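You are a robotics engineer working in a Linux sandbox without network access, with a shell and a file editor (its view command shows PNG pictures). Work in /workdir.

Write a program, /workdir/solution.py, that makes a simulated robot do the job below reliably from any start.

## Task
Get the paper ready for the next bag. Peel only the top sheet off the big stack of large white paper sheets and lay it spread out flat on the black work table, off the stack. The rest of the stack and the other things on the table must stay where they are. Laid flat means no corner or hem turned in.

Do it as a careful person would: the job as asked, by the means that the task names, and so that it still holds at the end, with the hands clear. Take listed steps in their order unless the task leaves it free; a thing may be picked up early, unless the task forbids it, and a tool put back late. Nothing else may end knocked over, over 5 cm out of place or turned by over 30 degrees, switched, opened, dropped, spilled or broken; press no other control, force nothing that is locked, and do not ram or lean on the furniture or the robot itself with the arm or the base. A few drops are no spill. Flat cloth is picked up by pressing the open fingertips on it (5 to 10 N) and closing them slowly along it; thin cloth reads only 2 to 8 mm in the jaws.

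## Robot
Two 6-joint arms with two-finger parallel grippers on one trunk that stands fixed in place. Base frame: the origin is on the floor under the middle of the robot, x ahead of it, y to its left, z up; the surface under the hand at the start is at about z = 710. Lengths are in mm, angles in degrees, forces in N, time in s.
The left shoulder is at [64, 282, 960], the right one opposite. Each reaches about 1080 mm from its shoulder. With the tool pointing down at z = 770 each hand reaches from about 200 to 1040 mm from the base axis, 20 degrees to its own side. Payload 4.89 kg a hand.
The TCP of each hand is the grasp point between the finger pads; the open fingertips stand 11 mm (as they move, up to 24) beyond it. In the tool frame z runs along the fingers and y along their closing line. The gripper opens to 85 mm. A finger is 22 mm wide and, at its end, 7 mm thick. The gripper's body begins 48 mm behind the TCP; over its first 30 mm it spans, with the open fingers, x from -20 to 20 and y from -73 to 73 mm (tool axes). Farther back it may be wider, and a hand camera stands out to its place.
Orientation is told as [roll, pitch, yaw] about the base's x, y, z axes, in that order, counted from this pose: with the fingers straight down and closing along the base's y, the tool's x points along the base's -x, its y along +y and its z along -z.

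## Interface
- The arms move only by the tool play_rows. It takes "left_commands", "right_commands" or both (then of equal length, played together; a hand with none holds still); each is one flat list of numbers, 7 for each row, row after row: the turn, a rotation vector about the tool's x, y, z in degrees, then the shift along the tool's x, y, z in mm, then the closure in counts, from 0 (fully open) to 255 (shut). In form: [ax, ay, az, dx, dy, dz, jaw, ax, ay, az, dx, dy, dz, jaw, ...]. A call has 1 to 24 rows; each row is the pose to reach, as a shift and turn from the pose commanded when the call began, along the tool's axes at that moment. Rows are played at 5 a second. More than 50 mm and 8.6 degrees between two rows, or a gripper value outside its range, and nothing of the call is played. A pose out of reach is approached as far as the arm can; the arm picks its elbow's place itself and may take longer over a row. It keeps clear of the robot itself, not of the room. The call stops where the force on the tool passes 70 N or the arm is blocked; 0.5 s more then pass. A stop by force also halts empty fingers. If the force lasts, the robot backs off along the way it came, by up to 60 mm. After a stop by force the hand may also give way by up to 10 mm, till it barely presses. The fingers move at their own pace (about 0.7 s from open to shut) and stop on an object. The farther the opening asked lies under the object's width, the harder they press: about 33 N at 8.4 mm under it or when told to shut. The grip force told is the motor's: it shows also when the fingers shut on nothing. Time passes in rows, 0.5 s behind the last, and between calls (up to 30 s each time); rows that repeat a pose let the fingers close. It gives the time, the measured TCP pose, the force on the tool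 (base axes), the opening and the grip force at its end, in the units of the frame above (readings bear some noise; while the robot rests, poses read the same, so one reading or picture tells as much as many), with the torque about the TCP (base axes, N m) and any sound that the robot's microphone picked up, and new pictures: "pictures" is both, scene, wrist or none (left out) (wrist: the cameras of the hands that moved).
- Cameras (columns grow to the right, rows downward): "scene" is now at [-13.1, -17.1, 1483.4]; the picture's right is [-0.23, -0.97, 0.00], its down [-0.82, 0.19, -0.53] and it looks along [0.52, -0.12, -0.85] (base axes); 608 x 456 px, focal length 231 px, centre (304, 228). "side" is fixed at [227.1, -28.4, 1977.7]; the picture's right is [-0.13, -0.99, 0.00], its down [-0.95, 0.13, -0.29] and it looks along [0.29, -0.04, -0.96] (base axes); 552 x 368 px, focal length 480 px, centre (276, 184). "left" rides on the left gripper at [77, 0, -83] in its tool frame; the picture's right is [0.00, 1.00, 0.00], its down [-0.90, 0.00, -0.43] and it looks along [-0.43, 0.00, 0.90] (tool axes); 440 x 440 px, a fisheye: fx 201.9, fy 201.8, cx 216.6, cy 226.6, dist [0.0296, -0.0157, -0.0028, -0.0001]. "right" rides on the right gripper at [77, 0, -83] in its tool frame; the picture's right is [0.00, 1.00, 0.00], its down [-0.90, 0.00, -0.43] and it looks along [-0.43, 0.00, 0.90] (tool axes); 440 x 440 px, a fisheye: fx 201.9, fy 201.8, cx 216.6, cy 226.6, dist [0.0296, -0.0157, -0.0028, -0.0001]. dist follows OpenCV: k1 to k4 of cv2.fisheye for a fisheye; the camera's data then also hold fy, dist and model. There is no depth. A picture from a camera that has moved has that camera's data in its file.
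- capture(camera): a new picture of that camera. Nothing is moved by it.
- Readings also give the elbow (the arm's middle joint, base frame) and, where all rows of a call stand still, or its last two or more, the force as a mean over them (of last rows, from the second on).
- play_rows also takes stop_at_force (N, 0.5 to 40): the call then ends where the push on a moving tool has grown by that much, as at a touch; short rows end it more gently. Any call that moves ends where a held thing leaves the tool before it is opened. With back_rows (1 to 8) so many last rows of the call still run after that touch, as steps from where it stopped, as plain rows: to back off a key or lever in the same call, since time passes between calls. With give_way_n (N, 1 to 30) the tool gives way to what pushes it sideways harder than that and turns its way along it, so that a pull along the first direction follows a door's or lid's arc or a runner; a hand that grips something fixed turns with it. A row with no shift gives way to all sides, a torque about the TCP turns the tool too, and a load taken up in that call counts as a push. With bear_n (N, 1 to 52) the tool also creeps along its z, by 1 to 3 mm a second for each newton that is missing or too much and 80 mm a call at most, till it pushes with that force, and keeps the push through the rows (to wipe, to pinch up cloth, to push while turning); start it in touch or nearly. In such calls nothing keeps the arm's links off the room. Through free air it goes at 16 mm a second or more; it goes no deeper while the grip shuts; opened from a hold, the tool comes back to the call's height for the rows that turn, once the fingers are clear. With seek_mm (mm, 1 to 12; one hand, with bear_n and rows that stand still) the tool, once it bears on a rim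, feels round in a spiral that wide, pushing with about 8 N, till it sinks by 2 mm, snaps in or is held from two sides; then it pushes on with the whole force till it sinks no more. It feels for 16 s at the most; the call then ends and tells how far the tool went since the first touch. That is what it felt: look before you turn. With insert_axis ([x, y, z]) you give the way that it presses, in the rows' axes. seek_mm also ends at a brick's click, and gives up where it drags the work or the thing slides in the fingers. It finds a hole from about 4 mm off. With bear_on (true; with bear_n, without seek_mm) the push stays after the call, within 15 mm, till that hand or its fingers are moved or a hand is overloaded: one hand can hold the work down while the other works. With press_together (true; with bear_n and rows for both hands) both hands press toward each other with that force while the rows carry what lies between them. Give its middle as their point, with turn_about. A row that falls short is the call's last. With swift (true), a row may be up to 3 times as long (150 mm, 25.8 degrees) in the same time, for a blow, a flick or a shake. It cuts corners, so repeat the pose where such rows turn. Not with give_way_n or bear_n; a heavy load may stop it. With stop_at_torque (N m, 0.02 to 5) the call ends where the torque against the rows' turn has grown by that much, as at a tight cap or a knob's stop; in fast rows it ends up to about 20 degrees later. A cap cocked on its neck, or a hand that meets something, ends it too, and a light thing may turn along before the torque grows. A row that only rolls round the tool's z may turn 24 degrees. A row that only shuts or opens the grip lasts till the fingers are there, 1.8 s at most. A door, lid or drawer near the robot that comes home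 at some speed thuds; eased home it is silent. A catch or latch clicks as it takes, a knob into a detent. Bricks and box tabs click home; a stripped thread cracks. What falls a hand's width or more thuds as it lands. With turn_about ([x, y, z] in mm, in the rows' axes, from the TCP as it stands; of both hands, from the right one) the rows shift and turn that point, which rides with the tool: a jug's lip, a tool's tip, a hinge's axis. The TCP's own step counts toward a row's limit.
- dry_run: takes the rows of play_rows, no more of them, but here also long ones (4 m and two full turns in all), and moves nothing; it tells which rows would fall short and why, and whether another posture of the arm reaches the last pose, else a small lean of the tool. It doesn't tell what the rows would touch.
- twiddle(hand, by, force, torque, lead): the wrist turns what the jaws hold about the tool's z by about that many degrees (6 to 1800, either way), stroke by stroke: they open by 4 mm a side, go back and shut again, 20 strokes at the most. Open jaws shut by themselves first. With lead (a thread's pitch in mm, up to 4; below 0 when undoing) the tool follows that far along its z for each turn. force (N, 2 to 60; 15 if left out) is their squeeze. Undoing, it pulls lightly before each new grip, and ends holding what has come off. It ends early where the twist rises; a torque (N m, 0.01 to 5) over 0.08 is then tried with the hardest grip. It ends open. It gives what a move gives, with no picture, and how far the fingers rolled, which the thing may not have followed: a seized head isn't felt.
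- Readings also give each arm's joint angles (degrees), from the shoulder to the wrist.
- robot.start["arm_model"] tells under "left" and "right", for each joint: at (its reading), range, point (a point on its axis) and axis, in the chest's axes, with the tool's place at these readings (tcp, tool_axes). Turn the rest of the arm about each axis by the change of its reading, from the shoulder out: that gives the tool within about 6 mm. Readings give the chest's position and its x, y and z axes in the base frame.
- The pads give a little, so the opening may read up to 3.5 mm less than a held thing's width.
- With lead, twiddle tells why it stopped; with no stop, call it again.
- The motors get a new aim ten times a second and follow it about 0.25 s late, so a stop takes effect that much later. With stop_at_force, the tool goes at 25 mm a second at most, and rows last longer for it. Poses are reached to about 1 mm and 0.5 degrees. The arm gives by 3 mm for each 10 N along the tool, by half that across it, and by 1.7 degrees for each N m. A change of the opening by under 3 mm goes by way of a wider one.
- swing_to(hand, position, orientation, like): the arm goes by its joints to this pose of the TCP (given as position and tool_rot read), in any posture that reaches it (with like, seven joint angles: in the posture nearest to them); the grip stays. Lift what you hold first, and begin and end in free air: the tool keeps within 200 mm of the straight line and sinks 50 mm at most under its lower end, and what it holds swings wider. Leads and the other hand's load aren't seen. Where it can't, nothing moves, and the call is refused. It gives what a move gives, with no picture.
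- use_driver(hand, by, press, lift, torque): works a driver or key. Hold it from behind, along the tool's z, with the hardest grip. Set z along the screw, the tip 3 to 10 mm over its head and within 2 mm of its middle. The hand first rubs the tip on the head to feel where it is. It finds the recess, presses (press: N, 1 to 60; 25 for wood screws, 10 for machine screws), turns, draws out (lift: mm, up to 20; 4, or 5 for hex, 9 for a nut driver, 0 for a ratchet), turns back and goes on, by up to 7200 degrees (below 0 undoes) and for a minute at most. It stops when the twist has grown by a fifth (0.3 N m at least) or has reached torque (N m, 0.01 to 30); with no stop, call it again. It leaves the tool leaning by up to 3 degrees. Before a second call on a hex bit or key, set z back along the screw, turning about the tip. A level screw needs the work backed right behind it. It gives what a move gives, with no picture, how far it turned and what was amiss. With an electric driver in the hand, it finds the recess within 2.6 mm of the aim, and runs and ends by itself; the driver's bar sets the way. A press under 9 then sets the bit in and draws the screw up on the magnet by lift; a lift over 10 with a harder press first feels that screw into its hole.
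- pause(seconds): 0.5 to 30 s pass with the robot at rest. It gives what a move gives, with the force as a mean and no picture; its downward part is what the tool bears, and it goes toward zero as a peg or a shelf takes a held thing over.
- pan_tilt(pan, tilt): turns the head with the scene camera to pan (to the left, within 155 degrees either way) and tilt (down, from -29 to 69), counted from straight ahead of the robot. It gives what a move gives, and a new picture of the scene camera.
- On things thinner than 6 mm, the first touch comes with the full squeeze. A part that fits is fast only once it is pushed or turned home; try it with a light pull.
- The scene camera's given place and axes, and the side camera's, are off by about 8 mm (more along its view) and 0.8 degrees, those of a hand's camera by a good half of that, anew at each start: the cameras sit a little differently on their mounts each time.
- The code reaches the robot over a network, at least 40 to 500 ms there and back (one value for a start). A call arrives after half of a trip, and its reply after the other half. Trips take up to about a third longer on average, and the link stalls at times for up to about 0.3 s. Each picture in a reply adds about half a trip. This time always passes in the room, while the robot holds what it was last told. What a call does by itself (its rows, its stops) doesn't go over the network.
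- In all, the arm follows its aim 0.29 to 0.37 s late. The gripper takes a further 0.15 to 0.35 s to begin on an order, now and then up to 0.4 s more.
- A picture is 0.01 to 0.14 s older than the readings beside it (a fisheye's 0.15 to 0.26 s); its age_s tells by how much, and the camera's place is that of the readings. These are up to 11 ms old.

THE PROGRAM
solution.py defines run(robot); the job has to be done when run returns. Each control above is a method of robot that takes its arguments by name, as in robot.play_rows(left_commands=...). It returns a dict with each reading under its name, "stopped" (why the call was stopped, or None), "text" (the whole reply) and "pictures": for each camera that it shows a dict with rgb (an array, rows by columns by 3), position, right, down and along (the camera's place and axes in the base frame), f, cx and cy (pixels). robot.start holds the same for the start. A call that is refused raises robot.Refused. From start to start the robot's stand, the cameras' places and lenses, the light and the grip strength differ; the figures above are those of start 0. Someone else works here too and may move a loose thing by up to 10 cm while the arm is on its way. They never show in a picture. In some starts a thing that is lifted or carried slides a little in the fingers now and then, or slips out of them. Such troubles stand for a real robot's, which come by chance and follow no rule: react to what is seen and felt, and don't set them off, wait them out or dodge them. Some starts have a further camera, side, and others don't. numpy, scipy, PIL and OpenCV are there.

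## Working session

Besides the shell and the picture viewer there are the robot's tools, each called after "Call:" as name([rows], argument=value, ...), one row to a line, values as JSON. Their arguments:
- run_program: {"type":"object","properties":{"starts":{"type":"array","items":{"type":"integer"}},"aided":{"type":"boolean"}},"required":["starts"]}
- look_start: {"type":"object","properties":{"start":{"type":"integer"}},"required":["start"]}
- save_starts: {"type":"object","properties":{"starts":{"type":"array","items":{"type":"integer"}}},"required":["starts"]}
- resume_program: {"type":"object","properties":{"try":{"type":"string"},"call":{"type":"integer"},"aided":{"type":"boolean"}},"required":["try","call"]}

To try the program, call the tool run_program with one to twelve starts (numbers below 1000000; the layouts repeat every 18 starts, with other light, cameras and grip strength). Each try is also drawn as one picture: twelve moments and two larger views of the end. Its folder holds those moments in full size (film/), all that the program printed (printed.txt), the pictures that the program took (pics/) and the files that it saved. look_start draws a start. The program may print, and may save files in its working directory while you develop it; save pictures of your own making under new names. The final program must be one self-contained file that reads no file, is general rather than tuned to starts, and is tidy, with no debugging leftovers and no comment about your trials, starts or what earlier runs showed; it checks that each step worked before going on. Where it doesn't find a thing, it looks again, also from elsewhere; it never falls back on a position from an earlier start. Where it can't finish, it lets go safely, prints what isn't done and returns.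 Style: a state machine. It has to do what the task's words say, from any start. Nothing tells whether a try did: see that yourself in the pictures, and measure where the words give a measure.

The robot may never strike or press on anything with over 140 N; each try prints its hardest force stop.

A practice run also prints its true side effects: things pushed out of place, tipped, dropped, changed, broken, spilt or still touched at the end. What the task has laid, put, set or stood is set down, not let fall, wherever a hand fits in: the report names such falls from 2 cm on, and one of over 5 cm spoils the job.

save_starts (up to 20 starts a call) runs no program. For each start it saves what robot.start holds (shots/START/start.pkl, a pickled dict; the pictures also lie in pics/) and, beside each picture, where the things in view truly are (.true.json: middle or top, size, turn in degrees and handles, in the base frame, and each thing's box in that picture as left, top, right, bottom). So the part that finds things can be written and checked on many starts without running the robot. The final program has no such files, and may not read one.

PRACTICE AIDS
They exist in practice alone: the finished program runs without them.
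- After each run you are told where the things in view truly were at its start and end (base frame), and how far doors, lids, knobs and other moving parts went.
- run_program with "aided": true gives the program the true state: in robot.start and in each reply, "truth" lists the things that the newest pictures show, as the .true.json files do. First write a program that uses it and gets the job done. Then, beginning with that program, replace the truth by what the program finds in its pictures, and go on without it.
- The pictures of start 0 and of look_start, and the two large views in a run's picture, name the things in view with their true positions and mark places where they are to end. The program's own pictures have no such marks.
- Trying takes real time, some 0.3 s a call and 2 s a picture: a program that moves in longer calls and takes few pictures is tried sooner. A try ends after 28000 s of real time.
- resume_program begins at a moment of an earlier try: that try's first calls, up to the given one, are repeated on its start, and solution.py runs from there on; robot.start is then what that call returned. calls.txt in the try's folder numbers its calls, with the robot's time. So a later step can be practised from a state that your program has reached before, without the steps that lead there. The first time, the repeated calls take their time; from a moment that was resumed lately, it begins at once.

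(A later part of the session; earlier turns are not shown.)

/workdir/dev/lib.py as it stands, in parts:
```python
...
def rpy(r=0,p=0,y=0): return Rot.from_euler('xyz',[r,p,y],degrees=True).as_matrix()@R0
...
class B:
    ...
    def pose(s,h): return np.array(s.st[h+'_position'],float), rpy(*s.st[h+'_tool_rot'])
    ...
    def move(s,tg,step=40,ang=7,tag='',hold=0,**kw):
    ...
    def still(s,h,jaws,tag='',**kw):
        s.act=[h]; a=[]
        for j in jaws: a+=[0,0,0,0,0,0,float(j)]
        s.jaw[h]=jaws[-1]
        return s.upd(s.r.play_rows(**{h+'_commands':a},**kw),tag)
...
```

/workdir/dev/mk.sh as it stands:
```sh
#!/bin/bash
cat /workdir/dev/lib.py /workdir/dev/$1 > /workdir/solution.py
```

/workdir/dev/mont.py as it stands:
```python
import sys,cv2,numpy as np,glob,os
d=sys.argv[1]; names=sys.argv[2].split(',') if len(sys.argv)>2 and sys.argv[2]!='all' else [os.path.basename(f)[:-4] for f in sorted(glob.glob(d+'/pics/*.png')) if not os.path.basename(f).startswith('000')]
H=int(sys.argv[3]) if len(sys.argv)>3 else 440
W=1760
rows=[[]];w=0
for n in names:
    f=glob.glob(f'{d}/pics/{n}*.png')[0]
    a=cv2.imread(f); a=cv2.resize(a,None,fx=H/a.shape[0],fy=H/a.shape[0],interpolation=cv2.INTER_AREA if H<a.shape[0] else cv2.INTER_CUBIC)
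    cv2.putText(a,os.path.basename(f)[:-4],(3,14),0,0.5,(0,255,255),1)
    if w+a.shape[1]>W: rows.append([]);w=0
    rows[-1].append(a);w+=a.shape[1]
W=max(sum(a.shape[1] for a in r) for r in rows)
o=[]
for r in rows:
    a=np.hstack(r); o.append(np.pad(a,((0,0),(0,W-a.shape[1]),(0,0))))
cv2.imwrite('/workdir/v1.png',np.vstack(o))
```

Call:
run_program(starts=[0], aided=true)

```text
start 0: the program ran to its end; ended at 36 s after 21 calls; force stops 0; side effects: none; picture: runs/004_start0/film.png
truly, at the start (base frame, mm): paper sheet middle [848.0, 258.0, 747.0]; black work table top [609.0, -100.0, 710.0], turned -90.0 degrees; unfinished paper bag middle [598.0, -235.0, 712.0]; clear plastic wrap middle [742.0, 261.0, 707.0]; wad of paper middle [841.0, 263.0, 737.0], turned -84.0 degrees; wad of paper middle [847.0, 257.0, 743.0], turned -85.0 degrees; wad of paper middle [844.0, 257.0, 730.0], turned -85.0 degrees; wad of paper middle [839.0, 262.0, 723.0], turned -84.0 degrees; wrapped wad of paper middle [842.0, 244.0, 714.0], turned -85.0 degrees; paper bag middle [772.0, -498.0, 790.0]; yellow card former middle [598.0, -108.0, 711.0], turned 0.0 degrees; paper bag middle [828.0, -507.0, 786.0], turned 83.0 degrees; paper bag middle [817.0, -505.0, 769.0], turned 81.0 degrees; paper bag middle [808.0, -528.0, 793.0]; paper bag middle [825.0, -513.0, 780.0], turned 84.0 degrees; paper bag middle [829.0, -512.0, 774.0], turned 83.0 degrees
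truly, at the end (base frame, mm): paper sheet middle [410.0, 240.0, 710.0]; black work table top [609.0, -100.0, 710.0], turned -90.0 degrees; unfinished paper bag middle [598.0, -235.0, 712.0]; paper bag middle [772.0, -498.0, 790.0]; yellow card former middle [598.0, -108.0, 711.0], turned 0.0 degrees; paper bag middle [828.0, -507.0, 786.0], turned 83.0 degrees; paper bag middle [817.0, -505.0, 769.0], turned 81.0 degrees; paper bag middle [808.0, -528.0, 793.0]; paper bag middle [825.0, -513.0, 780.0], turned 84.0 degrees; paper bag middle [829.0, -512.0, 774.0], turned 83.0 degrees; paper bag middle [815.0, -515.0, 763.0], turned 83.0 degrees; clear paste tub middle [884.0, -188.0, 745.0], turned -88.0 degrees; paper bag middle [820.0, -517.0, 758.0], turned 82.0 degrees; bamboo paste brush middle [518.0, -535.0, 715.0], turned 88.0 degrees; paper bag middle [814.0, -527.0, 746.0], turned 86.0 degrees; paper bag middle [812.0, -530.0, 741.0], turned 85.0 degrees
0, -230.0]"]
     SHEET [685.0, 268.0, 747.0] [[836.0, 37.0, 746.0], [827.0, 497.0, 804.0], [530.0, 488.0, 793.0], [543.0, 34.0, 711.0]] 805.0
     SHEET side [686.0, 268.0, 748.0] [[836.0, 37.0, 746.0], [827.0, 497.0, 804.0], [530.0, 489.0, 793.0], [543.0, 35.0, 711.0]] 805.0
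drag2 t 25.5 stop None
    left [550.3, 460.5, 790.9] [-61.9, 0.3, 1.1] F [0.4, -0.1, -0.7] w 1.5 32.6
     ["left joints allow a turn about the tool's z of: [110.0, -230.0]"]
     SHEET [552.0, 250.0, 730.0] [[703.0, 20.0, 712.0], [697.0, 480.0, 779.0], [400.0, 469.0, 790.0], [405.0, 18.0, 710.0]] 795.0
     SHEET side [549.0, 251.0, 728.0] [[696.0, 17.0, 711.0], [698.0, 476.0, 786.0], [401.0, 476.0, 778.0], [398.0, 22.0, 710.0]] 795.0
drag3 t 28.5 stop None
    left [409.0, 445.4, 768.6] [-62.0, -0.1, -0.1] F [0.5, 0.8, 0.5] w 1.5 32.6
     ["left joints allow a turn about the tool's z of: [100.0, -240.0]"]
     SHEET [413.0, 233.0, 719.0] [[571.0, 7.0, 711.0], [553.0, 469.0, 744.0], [259.0, 450.0, 780.0], [273.0, -5.0, 710.0]] 780.0
     SHEET side [410.0, 233.0, 719.0] [[561.0, 2.0, 711.0], [556.0, 462.0, 755.0], [260.0, 456.0, 770.0], [263.0, -2.0, 710.0]] 773.0
down t 30.7 stop None
    left [410.9, 456.9, 737.4] [-69.9, -0.1, -0.2] F [-0.3, -1.3, -0.6] w 1.5 33.0
     ["left joints allow a turn about the tool's z of: [90.0, -250.0]"]
     SHEET [410.0, 236.0, 713.0] [[559.0, 2.0, 711.0], [559.0, 468.0, 732.0], [261.0, 468.0, 736.0], [261.0, 3.0, 710.0]] 741.0
open t 32.1 stop None
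    left [410.4, 456.9, 739.5] [-69.5, 0.1, 0.3] F [0.7, -0.4, 7.0] w 14.3 0.1
     ["left joints allow a turn about the tool's z of: [90.0, -250.0]"]
     SHEET [410.0, 236.0, 713.0] [[559.0, 3.0, 711.0], [559.0, 469.0, 729.0], [261.0, 469.0, 730.0], [261.0, 2.0, 710.0]] 736.0
out t 34.2 stop None
    left [409.2, 509.9, 736.7] [-70.5, 0.2, -0.2] F [0.8, -0.3, 0.3] w 15.6 0.0
     ["left joints allow a turn about the tool's z of: [90.0, -250.0]"]
     SHEET [410.0, 240.0, 710.0] [[559.0, 6.0, 711.0], [559.0, 474.0, 710.0], [261.0, 475.0, 710.0], [261.0, 7.0, 710.0]] 712.0
up t 36.0 stop None
    left [409.2, 510.7, 898.8] [-39.8, -0.4, 0.2] F [-0.5, 1.4, -0.2] w 85.3 0.1
     ["left joints allow a turn about the tool's z of: [110.0, -230.0]"]
     SHEET [410.0, 240.0, 710.0] [[559.0, 6.0, 711.0], [559.0, 474.0, 710.0], [261.0, 475.0, 710.0], [261.0, 7.0, 710.0]] 712.0
     SHEET side [410.0, 240.0, 710.0] [[559.0, 6.0, 711.0], [559.0, 474.0, 710.0], [261.0, 475.0, 710.0], [261.0, 7.0, 710.0]] 712.0
```

```bash
cd /workdir; grep -v "joints allow" runs/004_start0/printed.txt | cut -c1-200 | head -34;python3 dev/mont.py runs/004_start0 all 320
```

```text
above t 2.2 stop None
    left [838.3, 372.0, 771.8] [-0.1, 0.1, 4.9] F [0.0, -1.5, 0.7] w 85.4 0.1
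     SHEET [848.0, 258.0, 747.0] [[1017.0, 38.0, 747.0], [976.0, 504.0, 747.0], [679.0, 478.0, 747.0], [720.0, 12.0, 747.0]] 747.0
touch t 4.1 stop stopped in row 6 (left hand): the force on the tool changed by as much as was asked; the commanded pose now lies on the row's line, as far along as the tool got
    left [838.1, 371.1, 757.5] [-0.1, -0.1, 4.9] F [-0.5, 1.0, 0.1] w 85.4 0.2
     SHEET [848.0, 258.0, 746.0] [[1017.0, 38.0, 746.0], [976.0, 504.0, 746.0], [679.0, 478.0, 746.0], [720.0, 12.0, 746.0]] 746.0
slide t 6.6 stop None
    left [833.2, 420.9, 757.3] [0.0, -0.1, 4.9] F [-1.1, -0.3, 4.1] w 85.4 0.3
     SHEET [843.0, 308.0, 746.0] [[1012.0, 87.0, 746.0], [971.0, 554.0, 743.0], [674.0, 528.0, 744.0], [715.0, 62.0, 746.0]] 746.0
up t 8.0 stop None
    left [833.0, 421.7, 816.7] [0.0, -0.1, 5.4] F [-0.2, -0.1, 0.4] w 85.3 0.0
     SHEET [843.0, 308.0, 746.0] [[1012.0, 88.0, 746.0], [971.0, 554.0, 743.0], [674.0, 528.0, 744.0], [715.0, 62.0, 746.0]] 746.0
turn t 11.1 stop None
    left [819.6, 599.5, 829.6] [-69.6, 0.2, 4.7] F [0.7, 0.2, -0.7] w 31.7 0.1
     SHEET [843.0, 308.0, 746.0] [[1012.0, 88.0, 746.0], [971.0, 554.0, 743.0], [674.0, 528.0, 744.0], [715.0, 62.0, 746.0]] 746.0
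pre t 12.9 stop None
    left [818.8, 585.5, 751.4] [-70.3, 0.0, 5.1] F [-0.9, 0.7, -0.8] w 31.7 0.0
     SHEET [843.0, 308.0, 746.0] [[1012.0, 88.0, 746.0], [971.0, 554.0, 743.0], [674.0, 528.0, 744.0], [715.0, 62.0, 746.0]] 746.0
in t 14.9 stop None
    left [824.6, 531.8, 749.6] [-69.9, -0.1, 5.1] F [-0.9, -0.5, -0.6] w 31.7 0.1
     SHEET [843.0, 308.0, 746.0] [[1012.0, 88.0, 746.0], [971.0, 554.0, 743.0], [674.0, 528.0, 744.0], [715.0, 62.0, 746.0]] 746.0
close t 17.7 stop None
    left [823.7, 528.4, 761.8] [-69.8, -0.1, 5.1] F [0.8, 1.0, 0.1] w 1.5 32.6
     SHEET [843.0, 307.0, 747.0] [[1012.0, 87.0, 746.0], [970.0, 553.0, 758.0], [674.0, 526.0, 760.0], [715.0, 61.0, 746.0]] 765.0
lift t 19.5 stop None
    left [825.6, 522.7, 799.8] [-62.1, 0.3, 5.1] F [0.3, -0.7, 0.2] w 1.5 32.9
     SHEET [843.0, 309.0, 754.0] [[1012.0, 90.0, 746.0], [972.0, 548.0, 797.0], [675.0, 522.0, 798.0], [715.0, 64.0, 746.0]] 804.0
     SHEET side [843.0, 309.0, 755.0] [[1012.0, 90.0, 746.0], [972.0, 548.0, 797.0], [675.0, 522.0, 798.0], [715.0, 64.0, 746.0]] 805.0
drag1 t 22.7 stop None
    left [679.8, 480.7, 800.6] [-62.2, -0.2, 2.8] F [-0.4, 1.1, -0.4] w 1.5 33.9
     SHEET [685.0, 268.0, 747.0] [[836.0, 37.0, 746.0], [827.0, 497.0, 804.0], [530.0, 488.0, 793.0], [543.0, 34.0, 711.0]] 805.0
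     SHEET side [686.0, 268.0, 748.0] [[836.0, 37.0, 746.0], [827.0, 497.0, 804.0], [530.0, 489.0, 793.0], [543.0, 35.0, 711.0]] 805.0
drag2 t 25.5 stop None
    left [550.3, 460.5, 790.9] [-61.9, 0.3, 1.1] F [0.4, -0.1, -0.7] w 1.5 32.6
```

View /workdir/v1.png

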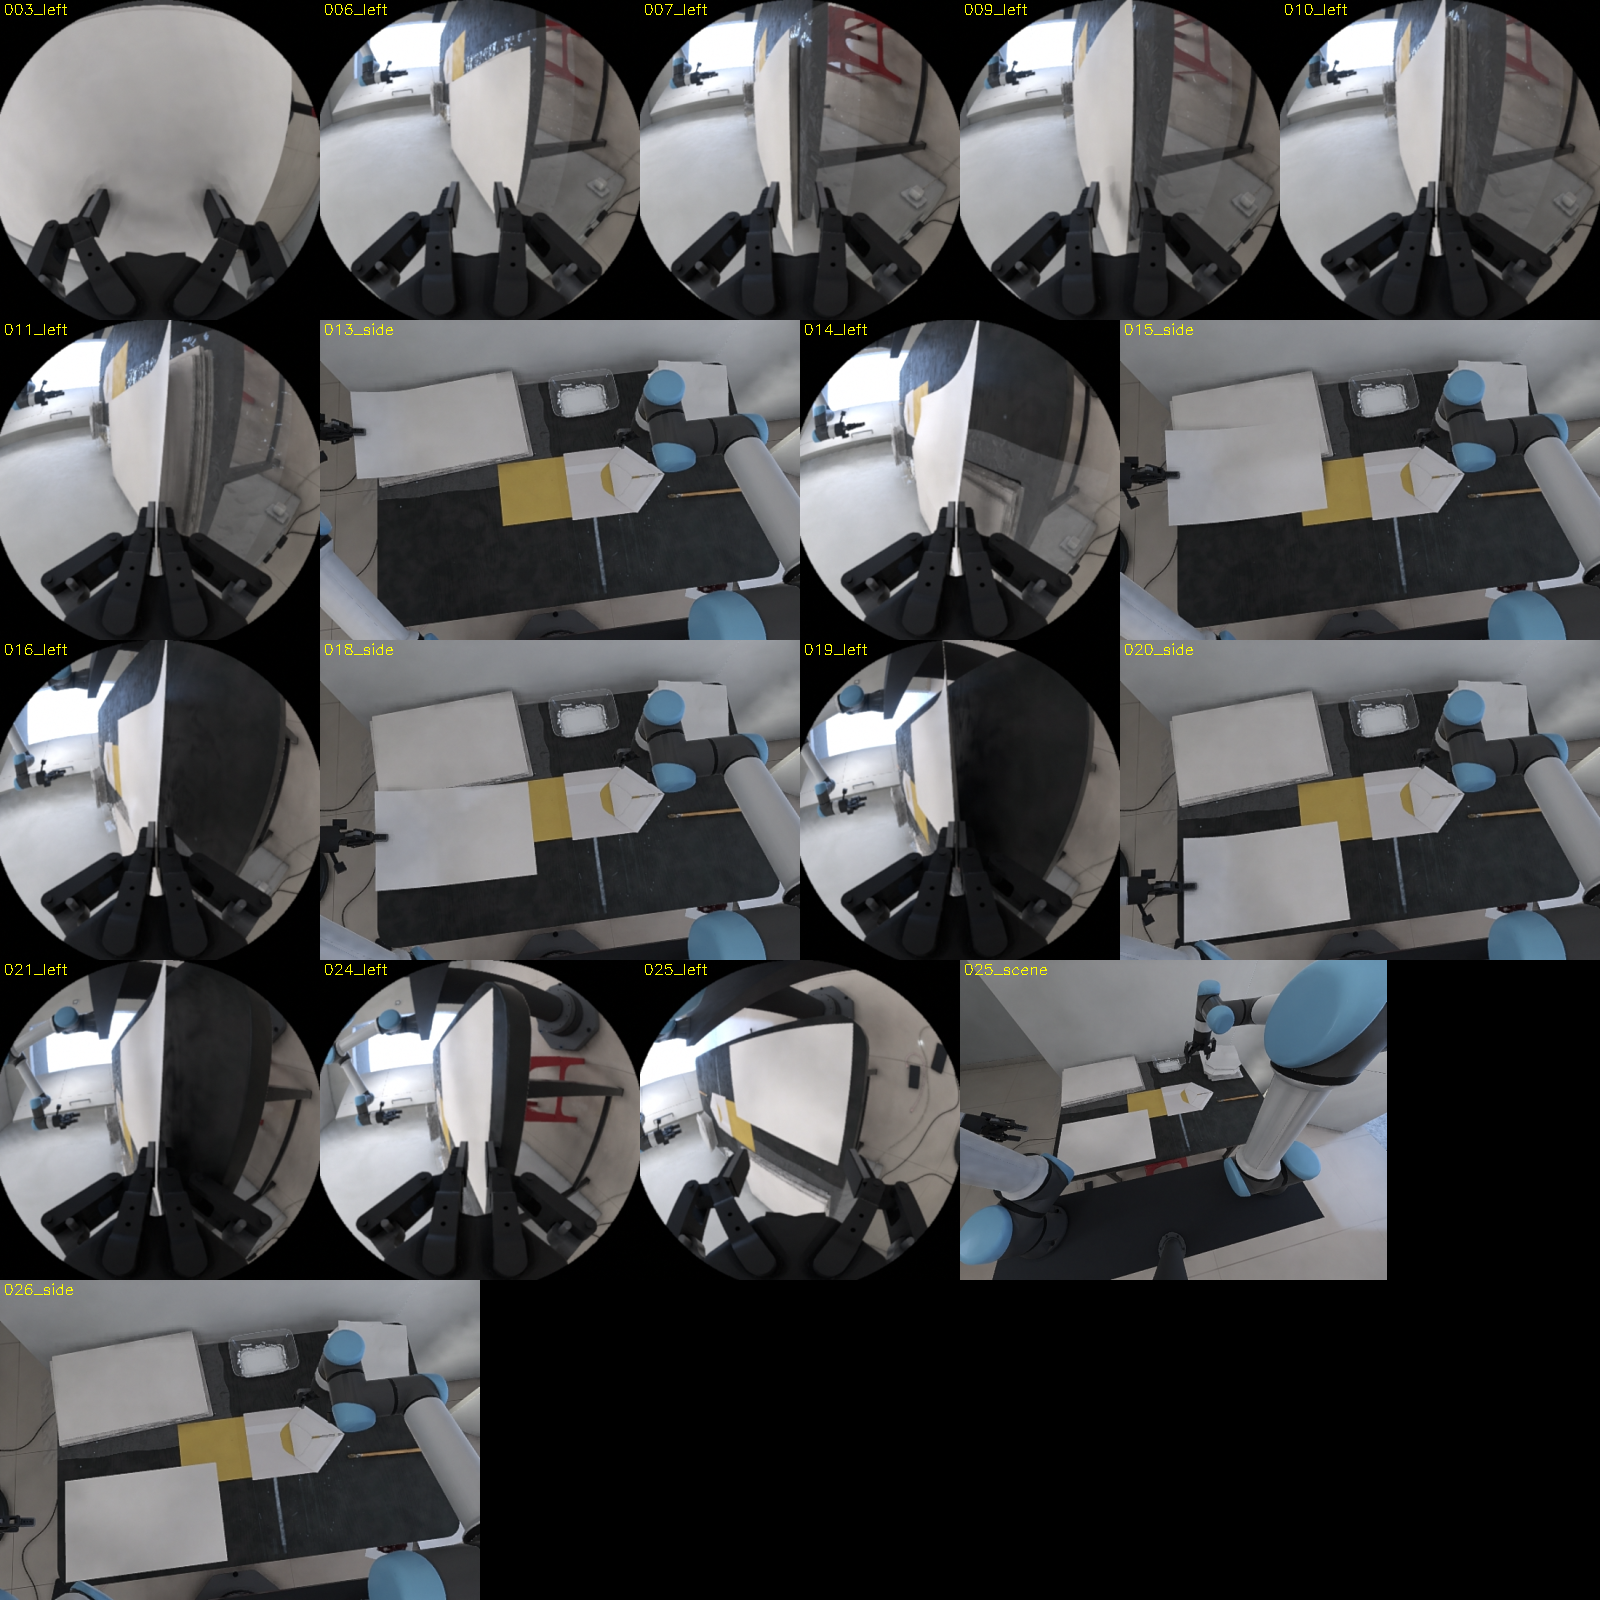

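```bash
cd /workdir; cat > dev/e4.py <<'E'
def thing(st,n):
    for t in st.get('truth',[]):
        if t['name']==n: return t
def sheetpose(st):
    t=thing(st,'paper sheet'); C=np.array(t['corners']); c=C.mean(0); c[2]=0
    v=C[1]-C[0]+C[2]-C[3]; v[2]=0; v/=np.linalg.norm(v)
    return c,v,np.degrees(np.arctan2(-v[0],v[1]))
def look(b,cam,pitch,tag):
    R=rpy(0,pitch,0); p=np.array(cam,float)-R@[77,0,-83]
    b.move({'left':(p,R,0)},tag=tag,hold=2)
    r=b.r.capture(camera='left'); b.st.update(r)
    print('   TRUTH',[(t['name'],t.get('centre',t.get('top'))) for t in r['truth'] if t['name'] in('paper sheet','yellow card former','clear paste tub','wrapped wad of paper','wad of paper')])
def run(robot):
    b=B(robot); Z=np.array([0,0,1.])
    T=np.array(thing(b.st,'black work table')['top']); goal=np.array([T[0]-358.5+12+149,T[1]+580-18-234,0])
    b.still('left',[255]*2,tag='empty')
    look(b,[540,200,1230],-10,'overview')
    c,v,a=sheetpose(b.st)
    look(b,c+[-100,0,1077],-15,'stackview')
    c,v,a=sheetpose(b.st); c0=c.copy()
    R=rpy(0,0,a)
    p=c+v*(234-125)+Z*772
    b.move({'left':(p,R,0)},tag='above')
    b.move({'left':(p-[0,0,25],R,0)},step=4,tag='touch',stop_at_force=2)
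    p,_=b.pose('left')
    b.move({'left':(p+v*55,R,0)},step=6,tag='slide',bear_n=3)
    b.move({'left':(p+v*55+Z*40,R,0)},step=30,tag='up')
    look(b,c0+[-100,60,1077],-15,'stackview2')
    c,v,a=sheetpose(b.st); e=c+v*234
    G=rpy(-68,0,a)
    b.move({'left':(e+v*50+Z*850,G,160)},tag='turn',pictures='wrist',hold=2)
    b.move({'left':(e+v*45+Z*752,G,160)},step=25,tag='pre',pictures='wrist')
    b.move({'left':(e-v*10+Z*752,G,160)},step=10,tag='in',stop_at_force=4)
    b.move({'left':(e-v*12+Z*764,G,255)},step=3,tag='close',hold=2)
    G2=rpy(-58,0,a)
    b.move({'left':(e-v*20+Z*805,G2,255)},step=8,tag='lift',pictures='wrist')
    u=np.cross(v,Z)
    b.move({'left':(e-v*30-u*200+Z*805,G2,255)},step=15,tag='drag1')
    g=goal+[0,234,0]
    b.move({'left':(g+[0,-26,775],rpy(-58,0,0),255)},step=15,tag='drag2',pictures='wrist')
    b.move({'left':(g+[0,-15,743],rpy(-60,0,0),255)},step=6,tag='down',hold=3)
    b.move({'left':(g+[0,-15,743],rpy(-60,0,0),215)},tag='open',hold=2)
    b.move({'left':(g+[0,40,743],rpy(-60,0,0),215)},step=8,tag='out')
    b.move({'left':(g+[0,40,880],rpy(-50,0,0),0)},tag='up')
    look(b,goal+[30,0,1110],0,'tableview')
    look(b,[540,200,1230],-10,'overview')
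E
dev/mk.sh e4.py
```

```text
(no output)
```

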